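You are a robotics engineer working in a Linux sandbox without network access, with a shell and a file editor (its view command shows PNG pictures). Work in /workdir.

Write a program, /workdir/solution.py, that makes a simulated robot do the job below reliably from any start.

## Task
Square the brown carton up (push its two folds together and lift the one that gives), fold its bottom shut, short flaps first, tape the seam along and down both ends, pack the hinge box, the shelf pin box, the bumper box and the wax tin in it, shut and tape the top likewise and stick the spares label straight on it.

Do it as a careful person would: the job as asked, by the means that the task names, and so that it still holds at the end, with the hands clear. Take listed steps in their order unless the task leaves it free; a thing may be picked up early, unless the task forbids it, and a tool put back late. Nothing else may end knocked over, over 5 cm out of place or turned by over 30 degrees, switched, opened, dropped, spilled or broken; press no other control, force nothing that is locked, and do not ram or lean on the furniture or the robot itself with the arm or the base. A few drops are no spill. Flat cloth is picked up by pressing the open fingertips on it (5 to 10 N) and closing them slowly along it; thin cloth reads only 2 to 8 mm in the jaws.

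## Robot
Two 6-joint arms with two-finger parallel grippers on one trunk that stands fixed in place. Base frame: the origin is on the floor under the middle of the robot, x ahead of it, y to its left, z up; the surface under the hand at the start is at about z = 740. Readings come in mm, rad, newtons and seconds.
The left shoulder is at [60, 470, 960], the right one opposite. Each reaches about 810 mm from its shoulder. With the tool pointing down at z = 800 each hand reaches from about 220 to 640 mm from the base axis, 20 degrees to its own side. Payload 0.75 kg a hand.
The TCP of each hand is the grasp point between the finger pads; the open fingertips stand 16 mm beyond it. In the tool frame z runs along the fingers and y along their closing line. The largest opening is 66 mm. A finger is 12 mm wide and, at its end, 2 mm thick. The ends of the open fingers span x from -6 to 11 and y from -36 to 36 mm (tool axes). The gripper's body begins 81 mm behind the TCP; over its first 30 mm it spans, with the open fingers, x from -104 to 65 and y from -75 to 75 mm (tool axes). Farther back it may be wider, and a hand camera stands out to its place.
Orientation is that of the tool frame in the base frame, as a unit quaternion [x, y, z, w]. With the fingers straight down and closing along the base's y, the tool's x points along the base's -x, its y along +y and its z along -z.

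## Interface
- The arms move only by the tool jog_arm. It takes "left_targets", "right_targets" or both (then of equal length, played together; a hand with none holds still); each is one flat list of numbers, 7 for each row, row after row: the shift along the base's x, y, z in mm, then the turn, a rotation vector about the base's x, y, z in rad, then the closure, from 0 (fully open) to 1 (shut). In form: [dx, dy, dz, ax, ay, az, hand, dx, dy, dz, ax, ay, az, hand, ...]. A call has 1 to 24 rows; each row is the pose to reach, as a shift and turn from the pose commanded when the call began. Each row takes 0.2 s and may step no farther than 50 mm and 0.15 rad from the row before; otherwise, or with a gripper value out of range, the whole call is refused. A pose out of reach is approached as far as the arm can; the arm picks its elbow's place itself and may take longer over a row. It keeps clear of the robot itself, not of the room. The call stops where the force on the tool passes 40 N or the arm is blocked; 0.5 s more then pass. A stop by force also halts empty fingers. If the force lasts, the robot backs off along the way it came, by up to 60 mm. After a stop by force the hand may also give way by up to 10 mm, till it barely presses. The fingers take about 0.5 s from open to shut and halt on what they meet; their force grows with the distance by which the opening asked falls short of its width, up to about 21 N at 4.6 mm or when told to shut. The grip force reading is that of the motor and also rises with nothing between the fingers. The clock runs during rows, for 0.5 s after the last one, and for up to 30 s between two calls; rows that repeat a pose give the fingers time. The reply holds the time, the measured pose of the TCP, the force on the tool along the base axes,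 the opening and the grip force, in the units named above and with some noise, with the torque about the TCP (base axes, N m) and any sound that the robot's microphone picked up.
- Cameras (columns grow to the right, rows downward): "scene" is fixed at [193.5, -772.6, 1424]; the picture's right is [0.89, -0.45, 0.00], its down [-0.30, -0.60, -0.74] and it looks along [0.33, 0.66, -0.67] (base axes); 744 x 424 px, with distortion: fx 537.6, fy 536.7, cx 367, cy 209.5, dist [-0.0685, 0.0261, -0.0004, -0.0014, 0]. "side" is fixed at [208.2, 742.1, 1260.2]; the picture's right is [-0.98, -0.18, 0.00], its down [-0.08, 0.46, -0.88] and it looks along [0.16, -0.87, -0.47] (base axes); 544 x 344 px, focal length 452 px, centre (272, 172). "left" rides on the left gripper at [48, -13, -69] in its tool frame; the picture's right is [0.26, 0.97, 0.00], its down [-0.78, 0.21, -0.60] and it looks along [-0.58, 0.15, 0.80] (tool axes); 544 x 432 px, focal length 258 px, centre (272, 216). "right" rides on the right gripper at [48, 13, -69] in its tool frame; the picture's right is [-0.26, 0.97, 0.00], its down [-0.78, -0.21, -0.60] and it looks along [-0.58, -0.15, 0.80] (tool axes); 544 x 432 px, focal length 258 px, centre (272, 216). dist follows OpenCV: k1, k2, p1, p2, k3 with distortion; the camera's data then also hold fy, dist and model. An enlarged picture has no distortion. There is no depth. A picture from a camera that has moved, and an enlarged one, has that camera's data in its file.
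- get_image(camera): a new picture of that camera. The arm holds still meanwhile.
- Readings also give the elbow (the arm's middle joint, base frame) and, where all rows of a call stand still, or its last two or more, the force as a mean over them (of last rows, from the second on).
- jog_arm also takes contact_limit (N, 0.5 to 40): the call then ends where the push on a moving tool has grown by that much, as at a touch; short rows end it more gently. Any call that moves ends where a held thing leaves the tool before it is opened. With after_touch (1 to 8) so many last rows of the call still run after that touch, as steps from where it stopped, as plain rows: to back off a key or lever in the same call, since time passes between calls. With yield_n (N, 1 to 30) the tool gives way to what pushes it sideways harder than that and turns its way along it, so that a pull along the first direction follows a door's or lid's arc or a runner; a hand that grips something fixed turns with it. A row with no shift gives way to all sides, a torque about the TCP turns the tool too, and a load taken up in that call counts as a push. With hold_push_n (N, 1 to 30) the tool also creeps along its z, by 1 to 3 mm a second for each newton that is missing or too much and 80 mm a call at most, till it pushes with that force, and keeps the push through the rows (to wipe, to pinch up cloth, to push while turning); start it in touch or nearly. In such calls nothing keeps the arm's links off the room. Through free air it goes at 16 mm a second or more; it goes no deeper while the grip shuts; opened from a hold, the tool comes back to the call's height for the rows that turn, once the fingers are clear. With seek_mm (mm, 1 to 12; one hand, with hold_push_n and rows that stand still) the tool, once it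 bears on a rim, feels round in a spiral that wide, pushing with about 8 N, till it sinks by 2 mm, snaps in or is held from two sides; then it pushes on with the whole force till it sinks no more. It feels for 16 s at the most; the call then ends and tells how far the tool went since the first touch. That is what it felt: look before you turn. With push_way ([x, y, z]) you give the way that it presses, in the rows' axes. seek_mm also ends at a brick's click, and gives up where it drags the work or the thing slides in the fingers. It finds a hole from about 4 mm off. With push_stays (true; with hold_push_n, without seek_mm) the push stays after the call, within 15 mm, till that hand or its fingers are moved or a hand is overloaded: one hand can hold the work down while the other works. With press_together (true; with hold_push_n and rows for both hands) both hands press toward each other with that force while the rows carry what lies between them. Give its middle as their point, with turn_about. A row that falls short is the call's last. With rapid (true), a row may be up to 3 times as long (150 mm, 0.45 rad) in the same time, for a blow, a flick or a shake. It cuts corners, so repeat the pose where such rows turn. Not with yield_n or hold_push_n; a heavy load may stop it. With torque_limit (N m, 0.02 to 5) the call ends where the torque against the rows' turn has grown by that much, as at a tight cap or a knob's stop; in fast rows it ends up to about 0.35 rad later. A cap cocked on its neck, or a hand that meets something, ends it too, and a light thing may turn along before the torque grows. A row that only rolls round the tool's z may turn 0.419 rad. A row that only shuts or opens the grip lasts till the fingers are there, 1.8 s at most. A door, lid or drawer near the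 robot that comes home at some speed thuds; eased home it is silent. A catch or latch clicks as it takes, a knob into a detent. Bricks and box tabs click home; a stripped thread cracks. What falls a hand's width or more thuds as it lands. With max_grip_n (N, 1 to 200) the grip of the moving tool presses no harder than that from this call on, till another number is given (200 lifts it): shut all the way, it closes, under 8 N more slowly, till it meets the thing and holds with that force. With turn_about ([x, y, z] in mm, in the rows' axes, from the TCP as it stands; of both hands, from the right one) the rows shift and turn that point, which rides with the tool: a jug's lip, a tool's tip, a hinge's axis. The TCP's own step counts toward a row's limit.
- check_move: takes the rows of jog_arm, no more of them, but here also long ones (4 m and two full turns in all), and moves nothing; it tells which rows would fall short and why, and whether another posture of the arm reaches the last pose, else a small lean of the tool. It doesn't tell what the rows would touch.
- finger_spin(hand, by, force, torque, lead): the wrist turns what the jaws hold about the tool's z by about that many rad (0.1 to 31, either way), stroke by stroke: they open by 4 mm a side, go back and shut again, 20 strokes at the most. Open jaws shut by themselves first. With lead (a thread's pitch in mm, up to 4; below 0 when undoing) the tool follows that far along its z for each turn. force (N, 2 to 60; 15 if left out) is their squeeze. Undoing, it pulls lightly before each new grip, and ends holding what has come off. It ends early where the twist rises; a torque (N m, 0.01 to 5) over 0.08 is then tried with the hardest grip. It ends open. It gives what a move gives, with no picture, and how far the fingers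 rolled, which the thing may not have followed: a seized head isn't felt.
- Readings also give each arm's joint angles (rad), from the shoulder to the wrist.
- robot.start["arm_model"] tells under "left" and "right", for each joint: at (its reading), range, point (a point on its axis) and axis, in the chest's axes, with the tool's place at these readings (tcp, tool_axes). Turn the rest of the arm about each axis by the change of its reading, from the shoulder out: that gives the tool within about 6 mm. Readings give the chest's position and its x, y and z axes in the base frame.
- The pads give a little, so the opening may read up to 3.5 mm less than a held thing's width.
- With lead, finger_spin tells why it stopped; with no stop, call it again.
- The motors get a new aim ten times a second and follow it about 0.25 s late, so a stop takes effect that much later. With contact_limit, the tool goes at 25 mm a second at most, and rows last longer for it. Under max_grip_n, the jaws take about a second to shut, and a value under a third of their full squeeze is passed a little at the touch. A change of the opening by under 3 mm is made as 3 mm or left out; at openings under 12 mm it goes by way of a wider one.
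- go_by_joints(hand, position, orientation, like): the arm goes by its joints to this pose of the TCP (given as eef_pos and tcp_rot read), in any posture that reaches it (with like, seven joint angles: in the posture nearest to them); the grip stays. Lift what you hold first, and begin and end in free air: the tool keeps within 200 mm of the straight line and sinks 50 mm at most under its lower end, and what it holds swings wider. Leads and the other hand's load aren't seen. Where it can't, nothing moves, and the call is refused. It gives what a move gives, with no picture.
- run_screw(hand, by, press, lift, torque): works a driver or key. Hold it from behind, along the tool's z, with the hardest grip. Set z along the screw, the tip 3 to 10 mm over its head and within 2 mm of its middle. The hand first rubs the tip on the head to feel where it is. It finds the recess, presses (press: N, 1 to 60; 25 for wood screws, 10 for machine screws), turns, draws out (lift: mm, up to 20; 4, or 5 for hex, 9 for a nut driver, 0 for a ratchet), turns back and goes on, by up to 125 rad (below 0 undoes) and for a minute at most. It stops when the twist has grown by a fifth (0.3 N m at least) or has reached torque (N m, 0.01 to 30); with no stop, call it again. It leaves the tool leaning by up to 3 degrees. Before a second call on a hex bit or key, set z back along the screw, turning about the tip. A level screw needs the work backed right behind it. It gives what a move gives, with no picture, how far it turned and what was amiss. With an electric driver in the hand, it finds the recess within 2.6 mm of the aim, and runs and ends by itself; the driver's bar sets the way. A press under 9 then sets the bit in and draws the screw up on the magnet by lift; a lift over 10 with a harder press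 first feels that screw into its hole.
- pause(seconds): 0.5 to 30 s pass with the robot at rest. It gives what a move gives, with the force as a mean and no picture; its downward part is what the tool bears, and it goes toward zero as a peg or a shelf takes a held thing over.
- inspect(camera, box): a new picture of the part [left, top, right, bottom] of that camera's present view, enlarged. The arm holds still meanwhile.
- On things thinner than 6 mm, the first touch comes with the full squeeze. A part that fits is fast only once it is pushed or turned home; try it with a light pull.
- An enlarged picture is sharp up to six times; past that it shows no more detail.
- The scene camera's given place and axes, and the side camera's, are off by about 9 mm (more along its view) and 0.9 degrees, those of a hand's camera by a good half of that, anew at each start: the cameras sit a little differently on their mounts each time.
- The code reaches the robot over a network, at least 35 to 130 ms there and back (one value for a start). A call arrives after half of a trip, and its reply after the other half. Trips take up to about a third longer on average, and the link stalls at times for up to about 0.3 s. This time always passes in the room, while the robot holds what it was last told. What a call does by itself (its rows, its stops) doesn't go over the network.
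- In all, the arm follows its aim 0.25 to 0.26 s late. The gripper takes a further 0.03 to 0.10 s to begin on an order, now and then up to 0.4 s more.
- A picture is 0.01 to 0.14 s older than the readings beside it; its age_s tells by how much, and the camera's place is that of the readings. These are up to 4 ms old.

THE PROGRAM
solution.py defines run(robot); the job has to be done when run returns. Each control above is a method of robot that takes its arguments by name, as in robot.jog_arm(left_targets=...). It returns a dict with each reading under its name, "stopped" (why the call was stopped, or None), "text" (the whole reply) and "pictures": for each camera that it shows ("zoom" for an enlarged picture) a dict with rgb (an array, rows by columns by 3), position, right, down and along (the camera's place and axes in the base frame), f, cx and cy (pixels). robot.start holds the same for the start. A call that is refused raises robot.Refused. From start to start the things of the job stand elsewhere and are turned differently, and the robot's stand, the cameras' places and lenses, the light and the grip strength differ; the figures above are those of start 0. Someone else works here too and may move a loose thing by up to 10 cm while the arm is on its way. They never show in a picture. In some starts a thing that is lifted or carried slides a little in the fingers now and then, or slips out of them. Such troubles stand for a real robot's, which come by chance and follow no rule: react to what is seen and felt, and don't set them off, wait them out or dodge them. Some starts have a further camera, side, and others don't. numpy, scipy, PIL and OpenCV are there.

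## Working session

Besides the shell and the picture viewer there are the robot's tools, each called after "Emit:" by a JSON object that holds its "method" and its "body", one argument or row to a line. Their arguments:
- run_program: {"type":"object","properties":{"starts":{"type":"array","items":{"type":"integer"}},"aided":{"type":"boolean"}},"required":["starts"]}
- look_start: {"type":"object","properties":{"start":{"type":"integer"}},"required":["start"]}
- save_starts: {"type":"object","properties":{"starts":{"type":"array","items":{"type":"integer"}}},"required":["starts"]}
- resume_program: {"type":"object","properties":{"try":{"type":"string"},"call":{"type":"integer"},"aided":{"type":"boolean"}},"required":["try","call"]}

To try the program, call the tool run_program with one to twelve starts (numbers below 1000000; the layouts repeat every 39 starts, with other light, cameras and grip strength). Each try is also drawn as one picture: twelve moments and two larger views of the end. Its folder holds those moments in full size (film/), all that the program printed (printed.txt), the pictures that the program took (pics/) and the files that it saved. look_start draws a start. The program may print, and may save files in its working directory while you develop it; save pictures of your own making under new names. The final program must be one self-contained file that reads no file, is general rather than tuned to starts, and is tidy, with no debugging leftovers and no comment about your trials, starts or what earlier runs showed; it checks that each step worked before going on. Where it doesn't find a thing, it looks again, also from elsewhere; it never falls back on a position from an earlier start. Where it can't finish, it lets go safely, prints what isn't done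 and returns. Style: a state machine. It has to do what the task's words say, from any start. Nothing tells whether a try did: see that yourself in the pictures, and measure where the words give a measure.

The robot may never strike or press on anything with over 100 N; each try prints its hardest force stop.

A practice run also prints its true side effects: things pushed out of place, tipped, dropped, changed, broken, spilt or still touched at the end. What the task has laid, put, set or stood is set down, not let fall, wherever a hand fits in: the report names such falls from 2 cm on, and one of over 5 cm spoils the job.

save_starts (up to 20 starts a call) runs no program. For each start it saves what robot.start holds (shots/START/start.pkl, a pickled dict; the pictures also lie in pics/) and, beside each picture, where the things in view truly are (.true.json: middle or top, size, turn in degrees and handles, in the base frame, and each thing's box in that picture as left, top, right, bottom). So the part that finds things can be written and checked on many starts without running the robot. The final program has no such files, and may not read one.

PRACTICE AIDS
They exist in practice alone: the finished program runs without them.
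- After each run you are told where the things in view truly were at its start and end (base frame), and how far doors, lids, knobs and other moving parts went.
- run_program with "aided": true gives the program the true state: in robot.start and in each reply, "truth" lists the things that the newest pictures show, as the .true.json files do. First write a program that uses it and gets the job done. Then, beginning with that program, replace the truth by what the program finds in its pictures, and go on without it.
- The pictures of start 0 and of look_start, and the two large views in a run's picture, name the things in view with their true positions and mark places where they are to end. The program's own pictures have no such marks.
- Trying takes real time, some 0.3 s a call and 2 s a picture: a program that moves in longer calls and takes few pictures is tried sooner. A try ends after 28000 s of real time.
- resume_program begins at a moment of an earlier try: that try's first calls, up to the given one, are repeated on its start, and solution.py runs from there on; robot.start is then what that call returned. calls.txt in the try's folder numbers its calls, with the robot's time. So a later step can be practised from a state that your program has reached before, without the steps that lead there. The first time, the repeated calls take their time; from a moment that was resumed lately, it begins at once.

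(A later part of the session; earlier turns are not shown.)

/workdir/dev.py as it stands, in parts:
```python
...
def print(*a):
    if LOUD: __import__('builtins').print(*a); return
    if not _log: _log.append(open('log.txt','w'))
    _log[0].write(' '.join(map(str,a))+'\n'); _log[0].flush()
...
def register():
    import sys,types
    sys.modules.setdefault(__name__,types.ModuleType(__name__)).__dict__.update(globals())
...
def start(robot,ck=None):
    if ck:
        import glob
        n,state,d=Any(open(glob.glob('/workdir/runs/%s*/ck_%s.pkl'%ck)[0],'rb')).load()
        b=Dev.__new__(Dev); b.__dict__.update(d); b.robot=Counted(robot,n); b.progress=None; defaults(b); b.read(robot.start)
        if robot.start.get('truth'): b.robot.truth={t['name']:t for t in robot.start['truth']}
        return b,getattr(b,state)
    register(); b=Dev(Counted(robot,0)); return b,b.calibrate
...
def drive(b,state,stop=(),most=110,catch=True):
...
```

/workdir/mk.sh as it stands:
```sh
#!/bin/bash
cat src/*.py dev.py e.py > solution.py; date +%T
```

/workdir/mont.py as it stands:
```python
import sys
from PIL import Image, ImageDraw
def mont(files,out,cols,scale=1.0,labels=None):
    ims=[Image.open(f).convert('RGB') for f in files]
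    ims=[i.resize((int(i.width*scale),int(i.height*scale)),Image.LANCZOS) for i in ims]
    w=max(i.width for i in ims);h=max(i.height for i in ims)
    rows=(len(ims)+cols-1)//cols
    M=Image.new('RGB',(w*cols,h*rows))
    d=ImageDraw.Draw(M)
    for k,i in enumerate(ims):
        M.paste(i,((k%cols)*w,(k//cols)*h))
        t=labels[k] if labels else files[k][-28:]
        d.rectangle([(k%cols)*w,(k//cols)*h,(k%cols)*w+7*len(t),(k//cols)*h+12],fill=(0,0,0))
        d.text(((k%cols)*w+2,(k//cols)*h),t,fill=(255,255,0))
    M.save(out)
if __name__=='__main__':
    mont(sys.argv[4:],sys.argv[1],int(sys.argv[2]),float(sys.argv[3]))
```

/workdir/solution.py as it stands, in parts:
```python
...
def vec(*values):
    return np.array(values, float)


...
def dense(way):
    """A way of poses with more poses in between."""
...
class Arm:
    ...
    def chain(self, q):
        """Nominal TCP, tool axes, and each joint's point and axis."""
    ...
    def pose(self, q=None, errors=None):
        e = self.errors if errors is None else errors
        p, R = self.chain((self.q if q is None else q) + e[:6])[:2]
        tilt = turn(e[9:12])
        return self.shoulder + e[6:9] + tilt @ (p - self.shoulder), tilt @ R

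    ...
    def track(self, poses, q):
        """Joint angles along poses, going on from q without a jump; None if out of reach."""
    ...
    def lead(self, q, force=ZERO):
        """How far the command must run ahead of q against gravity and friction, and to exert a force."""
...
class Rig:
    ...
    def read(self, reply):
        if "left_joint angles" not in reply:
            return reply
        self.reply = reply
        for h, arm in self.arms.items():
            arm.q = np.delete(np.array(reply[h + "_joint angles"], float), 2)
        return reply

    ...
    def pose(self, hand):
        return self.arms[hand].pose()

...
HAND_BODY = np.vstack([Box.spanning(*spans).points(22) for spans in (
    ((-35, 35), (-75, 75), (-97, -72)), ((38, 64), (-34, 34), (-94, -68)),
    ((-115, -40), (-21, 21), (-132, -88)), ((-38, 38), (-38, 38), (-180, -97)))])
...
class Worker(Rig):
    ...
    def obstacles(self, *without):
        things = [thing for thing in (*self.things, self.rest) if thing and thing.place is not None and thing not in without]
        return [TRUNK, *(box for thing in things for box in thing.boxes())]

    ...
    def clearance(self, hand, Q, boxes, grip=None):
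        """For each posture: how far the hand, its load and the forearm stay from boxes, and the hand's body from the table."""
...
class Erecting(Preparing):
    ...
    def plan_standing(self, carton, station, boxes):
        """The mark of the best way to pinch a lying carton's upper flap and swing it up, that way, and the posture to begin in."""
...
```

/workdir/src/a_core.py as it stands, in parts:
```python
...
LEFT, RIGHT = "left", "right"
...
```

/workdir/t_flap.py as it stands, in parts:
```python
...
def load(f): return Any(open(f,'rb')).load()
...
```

```bash
cd /workdir && cat > e.py <<'EOF'
def run(robot):
    b,s=start(robot)
    b.SPLIT={'stand':4}
    drive(b,s,stop=('fold_short','shift','recover'),most=20)
    print('END failures',dict(+b.failures))
EOF
./mk.sh; python3 mont.py v/a.png 2 1 runs/142_start213/film/08_252s.png runs/142_start213/film/09_319s.png runs/142_start213/film/10_379s.png runs/142_start213/pics/127_left.png
```

```text
03:08:20
```

Emit:
{"method": "run_program", "body": {
  "starts": [213],
  "aided": true
}}

```text
start 213: the program ran to its end; ended at 285 s after 138 calls; force stops 0; side effects: none; picture: runs/143_start213/film.png
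truly, at the start (base frame, mm): brown carton middle [410.0, -148.0, 742.0], turned -90.0 degrees; hinge box middle [320.0, 52.0, 760.0], turned -1.0 degrees; brown carton inside top [365.0, -148.0, 828.0], turned -90.0 degrees; shelf pin box middle [449.0, 139.0, 755.0], turned 91.0 degrees; bumper box middle [396.0, 238.0, 752.0], turned 52.0 degrees; wax tin middle [421.0, 31.0, 757.0], turned -32.0 degrees; spares label middle [555.0, 92.0, 815.0], turned -90.0 degrees; brown carton back wall middle [410.0, -318.0, 752.0], turned to 178.0 degrees (shut 90.0, open 0.0); brown carton back top flap middle [504.0, -318.0, 752.0], turned to 0.0 degrees (shut 90.0, open 0.0); brown carton right wall middle [410.0, -353.0, 745.0], turned to 2.0 degrees (shut 90.0, open 0.0); brown carton back bottom flap middle [316.0, -318.0, 752.0], turned to 0.0 degrees (shut 90.0, open 0.0); brown carton right top flap middle [500.0, -353.0, 745.0], turned to -0.0 degrees (shut 90.0, open 0.0); brown carton right bottom flap middle [320.0, -353.0, 745.0], turned to -0.0 degrees (shut 90.0, open 0.0); brown carton left wall middle [410.0, -113.0, 749.0], turned to 2.0 degrees (shut 90.0, open 0.0); brown carton front top flap middle [504.0, -148.0, 742.0], turned to 0.0 degrees (shut 90.0, open 0.0); brown carton front bottom flap middle [316.0, -148.0, 742.0], turned to 0.0 degrees (shut 90.0, open 0.0)
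truly, at the end (base frame, mm): brown carton middle [407.0, -206.0, 742.0], turned -88.0 degrees; hinge box middle [287.0, 139.0, 760.0], turned 0.0 degrees; brown carton inside top [363.0, -207.0, 828.0], turned -88.0 degrees; shelf pin box middle [449.0, 139.0, 755.0], turned 91.0 degrees; bumper box middle [396.0, 238.0, 752.0], turned 52.0 degrees; wax tin middle [475.0, 229.0, 757.0], turned -32.0 degrees; spares label middle [555.0, 92.0, 815.0], turned -90.0 degrees; brown carton back bottom flap middle [313.0, -199.0, 915.0], turned to 0.0 degrees (shut 90.0, open 0.0); brown carton left bottom flap middle [313.0, -82.0, 828.0], turned to 0.0 degrees (shut 90.0, open 0.0); brown carton back wall middle [407.0, -196.0, 915.0], turned to 86.7 degrees (shut 90.0, open 0.0); brown carton right bottom flap middle [321.0, -326.0, 828.0], turned to -0.0 degrees (shut 90.0, open 0.0); brown carton front bottom flap middle [313.0, -209.0, 742.0], turned to 0.4 degrees (shut 90.0, open 0.0); brown carton left wall middle [403.0, -79.0, 828.0], turned to 93.3 degrees (shut 90.0, open 0.0); brown carton right wall middle [411.0, -323.0, 829.0], turned to 93.3 degrees (shut 90.0, open 0.0); brown carton back top flap middle [501.0, -193.0, 915.0], turned to 0.0 degrees (shut 90.0, open 0.0); brown carton left top flap middle [493.0, -76.0, 828.0], turned to 0.0 degrees (shut 90.0, open 0.0)
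truly, parts that move: brown carton back wall turns from 90 (shut) to 0 (open) degrees: 178 at the start, 45 to 178 on the way, 86.7 at the end; brown carton back top flap turns from 90 (shut) to 0 (open) degrees: 0 at the start, 0 to 0 on the way, 0 at the end; brown carton right wall turns from 90 (shut) to 0 (open) degrees: 2 at the start, 2 to 135 on the way, 93.3 at the end; brown carton back bottom flap turns from 90 (shut) to 0 (open) degrees: 0 at the start, 0 to 0 on the way, 0 at the end; brown carton right top flap turns from 90 (shut) to 0 (open) degrees: -0 at the start, -0 to -0 on the way, -0 at the end; brown carton right bottom flap turns from 90 (shut) to 0 (open) degrees: -0 at the start, -0 to -0 on the way, -0 at the end; brown carton left wall turns from 90 (shut) to 0 (open) degrees: 2 at the start, 2 to 135 on the way, 93.3 at the end; brown carton front top flap turns from 90 (shut) to 0 (open) degrees: 0 at the start, 0 to 0.1 on the way, 0.1 at the end
```

```bash
cd /workdir && tail -12 runs/143_start213/log.txt; tail -22 runs/143_start213/trace.txt; cat runs/142_start213/pics/127_left.json | head -30
```

```text
== #86 t=177 cpu 35 clear
== #86 t=177 cpu 35 drag
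== #89 t=182 cpu 35 crack
== #101 t=208 cpu 35 assess
  #105 seen [ 401.5 -228.4    1. ] sh 16 [0. 0.] [0. 0.] 0 | true c[406, -232, 765] y1.4 lw=14
== #105 t=214 cpu 36 square
== #118 t=258 cpu 36 assess
  #121 seen [ 402.8 -198.4    1.2] sh 93 [0. 0.] [0. 0.] 0 | true c[407, -201, 828] y1.9 lw=93
== #121 t=263 cpu 37 stand
stand: the right hand is held up
== #138 t=285 cpu 37 recover
END failures {'stand': 1}
#115 square r[390,-200,874] e[-5,3,0] F[-6,-7,10] o66 c[404, -148, 804] y1.4 lw=135 wax t[475,229,757] y-32 t0
#116 square r[390,-198,874] F[-4,-6,11] o66 c[404, -146, 804] y1.7 lw=135 wax t[475,229,757] y-32 t0
#117 square r[397,-317,940] e[0,0,1] F[2,1,-1] o66 c[407, -201, 828] y1.9 lw=93 wax t[475,229,757] y-32 t0
#118 square r[397,-350,990] e[0,0,-1] F[0,1,-4] o66 c[407, -201, 828] y1.9 lw=93 wax t[475,229,757] y-32 t0
#119 assess l[353,-9,1089] e[-1,-1,2] F[-6,10,-6] o66 r[356,-424,1090] e[1,1,3] F[1,2,-2] o66 c[407, -201, 828] y1.9 lw=93 wax t[475,229,757] y-32 t0
#122 stand l[431,128,1101] e[3,2,-3] F[7,-6,4] o66 c[407, -201, 828] y1.9 lw=93 wax t[475,229,757] y-32 t0
#123 stand l[453,266,1113] e[1,0,1] F[7,-4,4] o66 c[407, -201, 828] y1.9 wax t[475,229,757] y-32 t0
#124 stand l[426,391,1120] e[-2,-1,3] F[7,-1,4] o66 c[407, -201, 828] y1.9 wax t[475,229,757] y-32 t0
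#125 stand l[383,468,1118] e[-1,-3,2] F[6,-1,3] o66 c[407, -201, 828] y1.9 wax t[475,229,757] y-32 t0
#126 stand r[328,-420,1029] e[1,0,-2] F[1,-1,3] o46 c[407, -201, 828] y1.9 wax t[475,229,757] y-32 t0
#127 stand r[308,-428,993] e[0,0,-2] F[1,0,2] o46 c[407, -201, 828] y1.9 wax t[475,229,757] y-32 t0
#128 stand r[306,-433,977] e[1,0,-3] F[0,0,2] o46 c[407, -201, 828] y1.9 wax t[475,229,757] y-32 t0
#129 stand r[319,-419,977] e[1,0,-4] F[0,1,3] o46 c[407, -201, 828] y1.9 wax t[475,229,757] y-32 t0
#130 stand r[329,-378,987] e[0,-2,-3] F[0,0,1] o46 c[407, -201, 828] y1.9 wax t[475,229,757] y-32 t0
#131 stand r[318,-306,996] e[-1,3,-3] F[1,0,2] o46 c[407, -201, 828] y1.9 lw=93 wax t[475,229,757] y-32 t0
#132 stand r[272,-232,996] e[0,0,-3] F[0,1,1] o46 c[407, -201, 828] y1.9 lw=93 wax t[475,229,757] y-32 t0
#133 stand r[233,-195,942] e[0,1,-1] F[-1,-4,3] o46 c[407, -201, 828] y1.9 lw=93 wax t[475,229,757] y-32 t0
#134 stand r[233,-197,919] e[0,1,3] F[0,-2,3] o46 c[407, -201, 828] y1.9 lw=93 wax t[475,229,757] y-32 t0
#135 stand r[233,-197,918] e[0,1,3] F[-1,-2,4] o46 c[407, -201, 828] y1.9 lw=93 wax t[475,229,757] y-32 t0
#136 stand r[233,-197,918] e[0,1,3] F[0,-3,4] o46 c[407, -201, 828] y1.9 lw=93 wax t[475,229,757] y-32 t0
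#137 stand r[233,-197,918] e[0,1,3] F[-1,-2,4] o46 c[407, -201, 828] y1.9 lw=93 wax t[475,229,757] y-32 t0
#138 stand r[234,-197,918] e[-54,0,2] F[0,-1,4] o46 c[407, -201, 828] y1.9 lw=93 wax t[475,229,757] y-32 t0
{"position": [343.4, 39.9, 1070.2], "right": [0.9021, 0.4244, -0.0782], "down": [0.2803, -0.4385, 0.854], "along": [0.3281, -0.7923, -0.5145], "f": 257.8, "cx": 272.0, "cy": 216.0, "age_s": 0.021}
```

View /workdir/v/a.png

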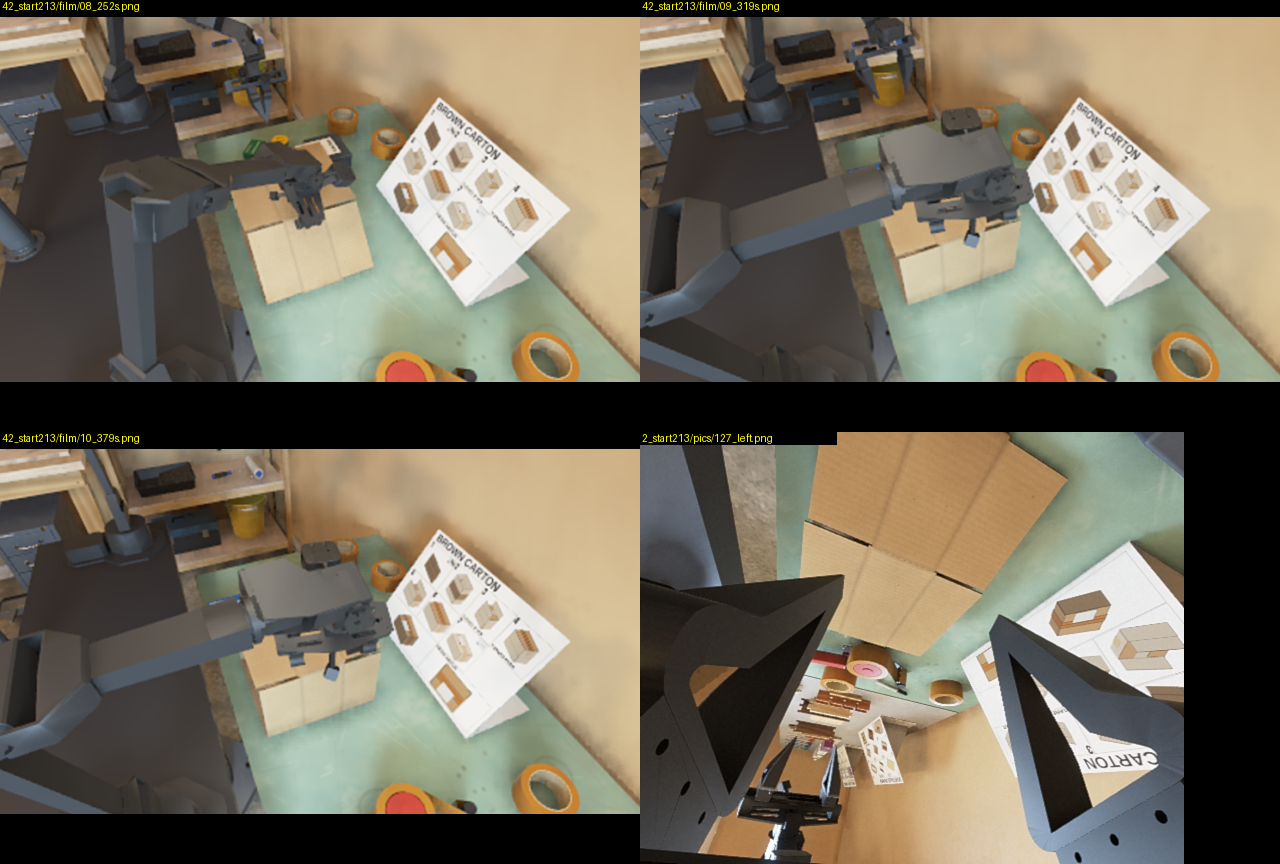

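```bash
cd /workdir && cat > e.py <<'EOF'
def run(robot):
    b,s=start(robot,('143_start213',121))
    jog=robot.jog_arm
    def spy(**k):
        if 'right_targets' in k:
            c=robot.check_move(right_targets=k['right_targets'])
            print('check:',c['text'][:600])
        r=jog(**k); print('q',b.arms[RIGHT].q*10,'text:',[l for l in r['text'].splitlines() if not l.startswith(('left_','right_','chest','clock'))], r['right_elbow'], r['right_joint angles'])
        return r
    b.robot.jog_arm=spy
    drive(b,s,stop=('fold_short','shift','recover'),most=20)
    print('END failures',dict(+b.failures))
EOF
./mk.sh
```

```text
03:13:00
```

Emit:
{"method": "resume_program", "body": {
  "try": "143_start213",
  "call": 121,
  "aided": true
}}

```text
start 213: the program ran to its end; ended at 286 s after 30 calls; force stops 0; side effects: none; picture: runs/144_start213/film.png
truly, at the start (base frame, mm): brown carton middle [410.0, -148.0, 742.0], turned -90.0 degrees; hinge box middle [320.0, 52.0, 760.0], turned -1.0 degrees; brown carton inside top [365.0, -148.0, 828.0], turned -90.0 degrees; shelf pin box middle [449.0, 139.0, 755.0], turned 91.0 degrees; bumper box middle [396.0, 238.0, 752.0], turned 52.0 degrees; wax tin middle [421.0, 31.0, 757.0], turned -32.0 degrees; spares label middle [555.0, 92.0, 815.0], turned -90.0 degrees; brown carton back wall middle [410.0, -318.0, 752.0], turned to 178.0 degrees (shut 90.0, open 0.0); brown carton back top flap middle [504.0, -318.0, 752.0], turned to 0.0 degrees (shut 90.0, open 0.0); brown carton right wall middle [410.0, -353.0, 745.0], turned to 2.0 degrees (shut 90.0, open 0.0); brown carton back bottom flap middle [316.0, -318.0, 752.0], turned to 0.0 degrees (shut 90.0, open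 0.0); brown carton right top flap middle [500.0, -353.0, 745.0], turned to -0.0 degrees (shut 90.0, open 0.0); brown carton right bottom flap middle [320.0, -353.0, 745.0], turned to -0.0 degrees (shut 90.0, open 0.0); brown carton left wall middle [410.0, -113.0, 749.0], turned to 2.0 degrees (shut 90.0, open 0.0); brown carton front top flap middle [504.0, -148.0, 742.0], turned to 0.0 degrees (shut 90.0, open 0.0); brown carton front bottom flap middle [316.0, -148.0, 742.0], turned to 0.0 degrees (shut 90.0, open 0.0)
truly, at the end (base frame, mm): brown carton middle [407.0, -206.0, 742.0], turned -88.0 degrees; hinge box middle [287.0, 139.0, 760.0], turned 0.0 degrees; brown carton inside top [363.0, -207.0, 828.0], turned -88.0 degrees; shelf pin box middle [449.0, 139.0, 755.0], turned 91.0 degrees; bumper box middle [396.0, 238.0, 752.0], turned 52.0 degrees; wax tin middle [475.0, 229.0, 757.0], turned -32.0 degrees; spares label middle [555.0, 92.0, 815.0], turned -90.0 degrees; brown carton back bottom flap middle [313.0, -199.0, 915.0], turned to 0.0 degrees (shut 90.0, open 0.0); brown carton left bottom flap middle [313.0, -82.0, 828.0], turned to 0.0 degrees (shut 90.0, open 0.0); brown carton back wall middle [407.0, -196.0, 915.0], turned to 86.7 degrees (shut 90.0, open 0.0); brown carton right bottom flap middle [321.0, -326.0, 828.0], turned to -0.0 degrees (shut 90.0, open 0.0); brown carton front bottom flap middle [313.0, -209.0, 742.0], turned to 0.4 degrees (shut 90.0, open 0.0); brown carton left wall middle [403.0, -79.0, 828.0], turned to 93.3 degrees (shut 90.0, open 0.0); brown carton right wall middle [411.0, -323.0, 829.0], turned to 93.3 degrees (shut 90.0, open 0.0); brown carton back top flap middle [501.0, -193.0, 915.0], turned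 to 0.0 degrees (shut 90.0, open 0.0); brown carton left top flap middle [493.0, -76.0, 828.0], turned to 0.0 degrees (shut 90.0, open 0.0)
truly, parts that move: brown carton back wall turns from 90 (shut) to 0 (open) degrees: 178 at the start, 45 to 178 on the way, 86.7 at the end; brown carton back top flap turns from 90 (shut) to 0 (open) degrees: 0 at the start, 0 to 0 on the way, 0 at the end; brown carton right wall turns from 90 (shut) to 0 (open) degrees: 2 at the start, 2 to 135 on the way, 93.3 at the end; brown carton back bottom flap turns from 90 (shut) to 0 (open) degrees: 0 at the start, 0 to 0 on the way, 0 at the end; brown carton right top flap turns from 90 (shut) to 0 (open) degrees: -0 at the start, -0 to -0 on the way, -0 at the end; brown carton right bottom flap turns from 90 (shut) to 0 (open) degrees: -0 at the start, -0 to -0 on the way, -0 at the end; brown carton left wall turns from 90 (shut) to 0 (open) degrees: 2 at the start, 2 to 135 on the way, 93.3 at the end; brown carton front top flap turns from 90 (shut) to 0 (open) degrees: 0 at the start, 0 to 0.1 on the way, 0.1 at the end
```

```bash
cd /workdir && cut -c1-900 runs/144_start213/log.txt | tail -30; sed -n '/^TRUNK/,+8p' src/c_world.py; grep -n "TRUNK\|^TOP\|HAND_BODY =" -A2 src/c_world.py | head -40
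```

```text
q [ -0.8  -2.7  18.1   3.3  15.2 -14.3] text: ["left joints allow a turn about the tool's z of: [2.967, -2.967]"] [37.8, -468.0, 1264.9] [-0.08, -0.267, 0.0, 1.813, 0.333, 1.522, -1.426]
check: every row is in reach
q [ -0.8  -2.7  18.1   3.3  15.2 -14.3] text: ["right joints allow a turn about the tool's z of: [4.014, -1.92]"] [50.9, -470.9, 1266.2] [0.15, -0.225, 0.0, 1.929, 0.021, 1.499, -1.075]
check: every row is in reach
q [  1.5  -2.2  19.3   0.2  15.  -10.8] text: ["right joints allow a turn about the tool's z of: [3.665, -2.269]"] [60.8, -469.9, 1265.9] [0.377, -0.192, 0.0, 2.051, -0.29, 1.477, -0.719]
check: every row is in reach
q [ 3.8 -1.9 20.5 -2.9 14.8 -7.2] text: ["right joints allow a turn about the tool's z of: [3.316, -2.618]"] [69.9, -462.8, 1265.9] [0.606, -0.157, 0.0, 2.169, -0.604, 1.454, -0.367]
check: every row is in reach
q [ 6.1 -1.6 21.7 -6.  14.5 -3.7] text: ["right joints allow a turn about the tool's z of: [2.967, -2.967]"] [75.9, -451.8, 1265.1] [0.833, -0.117, 0.0, 2.285, -0.915, 1.433, -0.012]
check: every row is in reach
q [ 8.3 -1.2 22.9 -9.2 14.3 -0.1] text: ["right joints allow a turn about the tool's z of: [2.618, -3.316]"] [76.0, -441.1, 1264.2] [1.065, -0.087, 0.0, 2.407, -1.229, 1.421, 0.342]
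check: every row is in reach
q [ 10.6  -0.9  24.1 -12.3  14.2   3.4] text: ["right joints allow a turn about the tool's z of: [2.269, -3.665]"] [71.9, -426.0, 1261.8] [1.302, -0.047, 0.0, 2.519, -1.539, 1.403, 0.7]
check: every row is in reach
q [ 13.   -0.5  25.2 -15.4  14.    7. ] text: ["right joints allow a turn about the tool's z of: [1.92, -4.014]"] [62.0, -415.9, 1260.9] [1.531, -0.019, 0.0, 2.642, -1.852, 1.381, 1.049]
check: every row is in reach
q [ 15.3  -0.2  26.4 -18.5  13.8  10.5] text: ["right joints allow a turn about the tool's z of: [1.571, -0.873]"] [50.0, -331.0, 1232.0] [1.642, 0.276, 0.0, 2.693, -2.044, 1.475, 1.482]
check: right hand would fall short: row 1, 2 (row 1: the arm would meet the robot's body; short by 5.0 mm and 0.0 rad; no clear posture reaches the last pose from here; it does with the tool turned by [-0.105, 0.175, -0.175] rad about the base axes)
q [ 16.4   2.8  26.9 -20.4  14.8  14.8] text: ["right hand out of reach, approached as far as the arm can: row 1 (row 1: the arm would meet the robot's body; short by 5.0 mm and 0.0 rad)", "right joints allow a turn about the tool's z of: [1.396, 0.0]"] [48.0, -298.1, 1212.9] [1.642, 0.401, 0.0, 2.693, -2.053, 1.527, 1.595]
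check: right hand would fall short: row 1, 2 (row 1: the arm would meet the robot's body; short by 3.0 mm and 0.0 rad; no clear posture reaches the last pose from here; it does with the tool turned by [-0.105, 0.175, -0.175] rad about the base axes)
q [ 16.4   4.   26.9 -20.5  15.3  15.9] text: ["right hand out of reach, approached as far as the arm can: row 1 (row 1: the arm would meet the robot's body; short by 4.0 mm and 0.0 rad)", "right joints allow a turn about the tool's z of: [1.396, 0.0]"] [48.0, -298.1, 1212.9] [1.642, 0.403, 0.0, 2.688, -2.046, 1.527, 1.597]
check: right hand would fall short: row 1, 2 (row 1: the arm would meet the robot's body; short by 4.0 mm and 0.017 rad; no clear posture reaches the last pose from here; it does with the tool turned by [-0.105, 0.175, -0.175] rad about the base axes)
q [ 16.4   4.   26.9 -20.5  15.3  16. ] text: ["right hand out of reach, approached as far as the arm can: row 1 (row 1: the arm would meet the robot's body; short by 4.0 mm and 0.017 rad)", "right joints allow a turn about the tool's z of: [1.396, 0.0]"] [48.0, -298.1, 1212.9] [1.642, 0.403, 0.0, 2.686, -2.046, 1.527, 1.597]
check: right hand would fall short: row 1, 2 (row 1: the arm would meet the robot's body; short by 6.0 mm and 0.017 rad; no clear posture reaches the last pose from here; it does with the tool turned by [-0.105, 0.157, -0.175] rad about the base axes)
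q [ 16.4   4.   26.9 -20.5  15.3  16. ] text: ["right hand out of reach, approached as far as the arm can: row 1 (row 1: the arm would meet the robot's body; short by 5.0 mm and 0.017 rad)", "right joints allow a turn about the tool's z of: [1.396, 0.0]"] [48.0, -298.1, 1212.9] [1.642, 0.403, 0.0, 2.686, -2.046, 1.527, 1.597]
check: right hand would fall short: row 1, 2, 3, 4 (row 1: the arm would meet the robot's body; short by 17.0 mm and 0.0 rad; another posture of the arm reaches the last pose)
q [ 16.4   4.   26.9 -20.5  15.3  16. ] text: ["right hand out of reach, approached as far as the arm can: row 1 (row 1: the arm would meet the robot's body; short by 15.0 mm and 0.0 rad)", "right joints allow a turn about the tool's z of: [0.0, 0.0]"] [49.1, -298.0, 1213.1] [1.634, 0.403, 0.0, 2.686, -2.056, 1.527, 1.597]
stand: the right hand is held up
== #121 t=0 cpu 1 recover
END failures {'stand': 1}
TRUNK = Box.spanning((-200, 184), (-560, 560), (0, 833))
TOP = Box.spanning((100, 1000), (-1200, 600), (0, TABLE))
HAND_BODY = np.vstack([Box.spanning(*spans).points(22) for spans in (
    ((-35, 35), (-75, 75), (-97, -72)), ((38, 64), (-34, 34), (-94, -68)),
    ((-115, -40), (-21, 21), (-132, -88)), ((-38, 38), (-38, 38), (-180, -97)))])


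def finger_points(opening):
    """Points on the fingers, in the tool frame."""
39:TRUNK = Box.spanning((-200, 184), (-560, 560), (0, 833))
40:TOP = Box.spanning((100, 1000), (-1200, 600), (0, TABLE))
41:HAND_BODY = np.vstack([Box.spanning(*spans).points(22) for spans in (
42-    ((-35, 35), (-75, 75), (-97, -72)), ((38, 64), (-34, 34), (-94, -68)),
43-    ((-115, -40), (-21, 21), (-132, -88)), ((-38, 38), (-38, 38), (-180, -97)))])
```

```bash
cd /workdir && cat > t15.py <<'EOF'
import sys; sys.argv=['x']
exec(open('solution.py').read().split('def run(robot):\n    b,s')[0])
register()
n,state,d=Any(open('runs/143_start213/ck_121.pkl','rb')).load()
b=Dev.__new__(Dev); b.__dict__.update(d)
a=b.arms[RIGHT]
print('errors',a.errors[:6]*57.3,a.errors[6:9],a.errors[9:12]*57.3)
for q in (vec(1.642,0.403,2.686,-2.046,1.527,1.597),vec(1.642,0.276,2.693,-2.044,1.475,1.482)):
  for name,qq in(('read',q),('cmd',q+a.lead(q))):
    p,R,pts,ax=a.chain(qq); print(name,'nom',p,'z',R[:,2]*100,'y',R[:,1]*100,'x',R[:,0]*100,'wrist',pts[3],'lowest',(p+HAND_BODY@R.T)[:,2].min())
  p,R=a.pose(q); print('cal',p,R[:,2]*100,(p+HAND_BODY@R.T)[:,2].min())
m,way,q=b.plan_standing(b.carton,b.station,b.obstacles(b.carton)); print(m,q*100,way[0][0],way[1][0])
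Q=a.track(dense(way),q); print((Q*100).round()); print(b.clearance(RIGHT,Q,b.obstacles(b.carton),.3))
print(b.station,b.table.front)
EOF
python3 t15.py
```

```text
errors [-0.8 -0.2  0.2  4.1  1.8 -4.3] [ 3.  -2.3  4.2] [ 0.2  0.5 -0.5]
read nom [ 217.  -177.9  908.9] z [85.3 52.1 -2. ] y [ -5.5   5.2 -99.7] x [ 51.8 -85.2  -7.3] wrist [  46.6 -281.9  912.9] lowest 832.9984963172695
cmd nom [ 218.4 -175.7  916.9] z [85.8 51.4  0.1] y [ -4.8   8.2 -99.6] x [ 51.2 -85.4  -9.5] wrist [  47.1 -278.4  916.8] lowest 838.866681700642
cal [ 233.1 -197.3  918.8] [89.9 43.8  0.2] 843.3123066584283
read nom [ 216.3 -174.6  933.5] z [85.1 52.5 -1.6] y [ -4.8   4.6 -99.8] x [ 52.3 -85.   -6.5] wrist [  46.4 -279.5  936.8] lowest 857.5729997489134
cmd nom [ 217.7 -172.6  941.8] z [85.5 51.9  0.4] y [ -4.1   7.7 -99.6] x [ 51.7 -85.2  -8.7] wrist [  47.  -276.2  941. ] lowest 863.6418060156168
cal [ 233.  -194.5  941.6] [89.8 44.  -0.3] 866.7286395428222
0.6529442192741971 [ 164.2   41.8  268.9 -205.2  153.2  160.7] [ 232.7 -198.   915.4] [ 287.7 -196.8  915.4]
[[ 164.   42.  269. -205.  153.  161.]
 [ 149.   42.  269. -220.  152.  161.]
 [ 135.   42.  267. -234.  151.  159.]
 [ 133.   17.  267. -233.  128.  145.]
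 [ 130.   -4.  264. -225.  104.  127.]
 [ 126.  -15.  258. -215.   86.  113.]
 [ 121.  -23.  251. -200.   70.   95.]
 [ 111.  -30.  235. -153.   49.   47.]
 [ 100.  -28.  217.  -89.   45.  -15.]
 [  89.  -21.  200.  -39.   56.  -60.]
 [  80.  -11.  183.  -10.   72.  -83.]
 [  72.    1.  167.    8.   89.  -94.]
 [  65.   15.  153.   21.  105.  -99.]
 [  63.   23.  147.   26.  110. -101.]
 [  60.   31.  141.   31.  116. -102.]
 [  60.   32.  145.   32.  112. -104.]
 [  60.   30.  137.   30.  121. -100.]
 [  60.   29.  128.   29.  130.  -96.]]
[ 7.4  7.4  7.5 35.  35.  35.  35.  35.  35.  35.  35.  35.  35.  35.  35.  35.  35.  35. ]
[ 350. -150.] 217.0
```

```bash
cd /workdir && sed -n '/^class Thing/,/^class Good/p' src/c_world.py; ls runs/142_start234/pics/*.png | sed 's/.*\///' | tr '\n' ' '; cat runs/142_start234/printed.txt
```

```text
class Thing:
    """A rigid thing that stands on the table: what shows of it in which colours, and the room it takes."""

    def __init__(self, name, solids, colours, bulk, yaws, area):
        self.name, self.solids, self.colours, self.bulk, self.yaws = name, solids, colours, bulk, yaws
        self.area = np.array(area, float).T
        self.place, self.foot = None, TABLE

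    def pose(self, place=None):
        """Where it is, or how it would stand on the table at a place."""
        x, y, yaw = self.place if place is None else place
        return vec(x, y, self.foot if place is None else TABLE), rz(yaw)

    def boxes(self, place=None):
        return [box.moved(*self.pose(place)) for box in self.bulk]

    def shape(self, x, y, yaw):
        return placed(self.solids, x, y, yaw, self.foot)

    def refit(self, views, starts=None):
        """Take the place over that these views show near the known one, if they show the thing well."""
        place, quality = fit(views, self.shape, self.colours, starts or [self.place], (5, 5, 6 * (len(self.yaws) > 1)))
        if quality > 0.35:
            self.place = place
        return quality > 0.35

    def search(self, views, table, near=None):
        """Find the thing anywhere in its part of the table, or so near to where it was."""
        low, high = (self.place[:2] - near, self.place[:2] + near) if near else self.area

        def region(points):
            return (table.inside(points) > 0) & ((points >= low) & (points <= high)).all(-1)

        self.foot = TABLE
        return self.refit(views, likely_places(views, self.solids, self.colours, self.yaws, region))


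class Fallen(Thing):
    """A good or the gun as it may come to rest after a fall: turned by R, and placed by the spot under its middle."""

    def __init__(self, thing, R):
        (solids, colours), middle = thing.whole, R @ thing.middle
        low = min((points @ R.T)[:, 2].min() for points in [*solids, *(box.points() for box in thing.bulk)])
        p = -vec(*middle[:2], low)
        super().__init__(thing.name, [p + points @ R.T for points in solids], colours, [box.moved(p, R) for box in thing.bulk],
                         range(0, 360, 15), thing.area.T)
        self.tipped, self.half, self.height = abs(R[2, 2]) < 0.5, thing.middle[2], middle[2] - low

    @classmethod
    def seen(cls, thing, views):
        """The way of resting, near the thing's known place, that accounts for the most of its colours in these views."""
        best, (x, y, _) = (0, None), held(thing.pose(), (thing.middle, np.eye(3)))[0]
        for R in (np.eye(3), rx(180), *(rx(90) @ rz(-90 - side) for side in thing.narrow_sides)):
            rest, shifts = cls(thing, R), np.linspace(-1, 1, 7) * thing.bulk[0].half[0] * 1.5
            rest.place = fit(views, rest.shape, rest.colours, corners(x + shifts, y + shifts, rest.yaws), (8, 8, 8))[0]
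            cover = sum(view.total(rest.shape(*rest.place), view.evidence(*rest.colours)) for view in views)
            best = max(best, (cover * (0.95 if rest.tipped else 1), rest), key=lambda item: item[0])
        return best[1]


class Good(Thing):
000_left.png 000_right.png 000_scene.png 000_side.png 004_left.png 006_left.png 009_left.png 013_left.png 016_left.png 018_left.png 021_left.png 023_left.png 026_left.png 030_left.png 034_right.png 038_right.png 040_right.png 043_right.png 045_right.png 048_right.png 050_right.png 053_right.png 055_right.png 059_right.png 063_left.png 066_left.png 074_left.png 077_left.png 090_left.png 093_left.png 097_left.png 111_left.png 113_left.png 114_right.png 133_left.png 134_right.png 153_left.png 154_right.png 168_left.png 169_right.png 178_left.png 179_right.png 194_right.png 198_right.png 202_right.png 222_left.png 223_right.png 226_right.png 228_right.png 230_right.png 240_left.png 241_right.png 245_right.png 247_right.png 249_right.png 258_left.png 259_right.png 262_right.png 264_right.png 266_right.png 276_left.png 277_right.png 280_right.png 282_right.png 285_right.png 293_left.png 294_right.png 298_right.png 300_right.png 302_right.png 304_right.png 307_right.png 319_left.png 320_right.png 323_right.png 325_right.png 327_right.png 336_left.png 337_right.png 340_right.png 342_right.png 344_right.png 353_left.png 354_right.png 357_right.png 359_right.png 361_right.png 370_left.png 371_right.png 374_right.png 376_right.png 378_right.png 387_left.png 388_right.png 391_right.png 393_right.png 395_right.png 397_right.png 400_right.png 411_left.png 412_right.png 415_right.png 417_right.png 419_right.png 421_right.png 425_right.png 438_left.png 439_right.png 442_right.png 444_right.png 446_right.png 449_right.png 452_right.png 459_left.png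 460_right.png 473_right.png 475_right.png 477_right.png 491_left.png 492_right.png 495_right.png 497_right.png 499_right.png 503_left.png 504_right.png 518_right.png 521_right.png 524_right.png clear: the wax tin has been moved
fetch_gun: stopped in row 5 (right hand): the held thing left the tool; the commanded pose is now the measured one
fetch_gun: the tape gun is not in the grip
fetch_gun: the tape gun is not in the grip
fetch_gun: the tape gun is not in the grip
fetch_gun: the tape gun has been moved
fetch_gun: the tape gun is not in the grip
fetch_gun: the tape gun is not in the grip
Not done: shutting and taping the bottom, packing the hinge box, packing the wax tin, packing the shelf pin box, packing the bumper box, shutting and taping the top, sticking the label on
```

```bash
cd /workdir && P=runs/142_start234/pics; python3 mont.py v/a.png 4 0.75 $P/202_right.png $P/226_right.png $P/228_right.png $P/230_right.png $P/245_right.png $P/247_right.png $P/249_right.png $P/262_right.png $P/264_right.png $P/266_right.png $P/280_right.png $P/285_right.png $P/298_right.png $P/300_right.png $P/302_right.png $P/307_right.png
```

```text
(no output)
```

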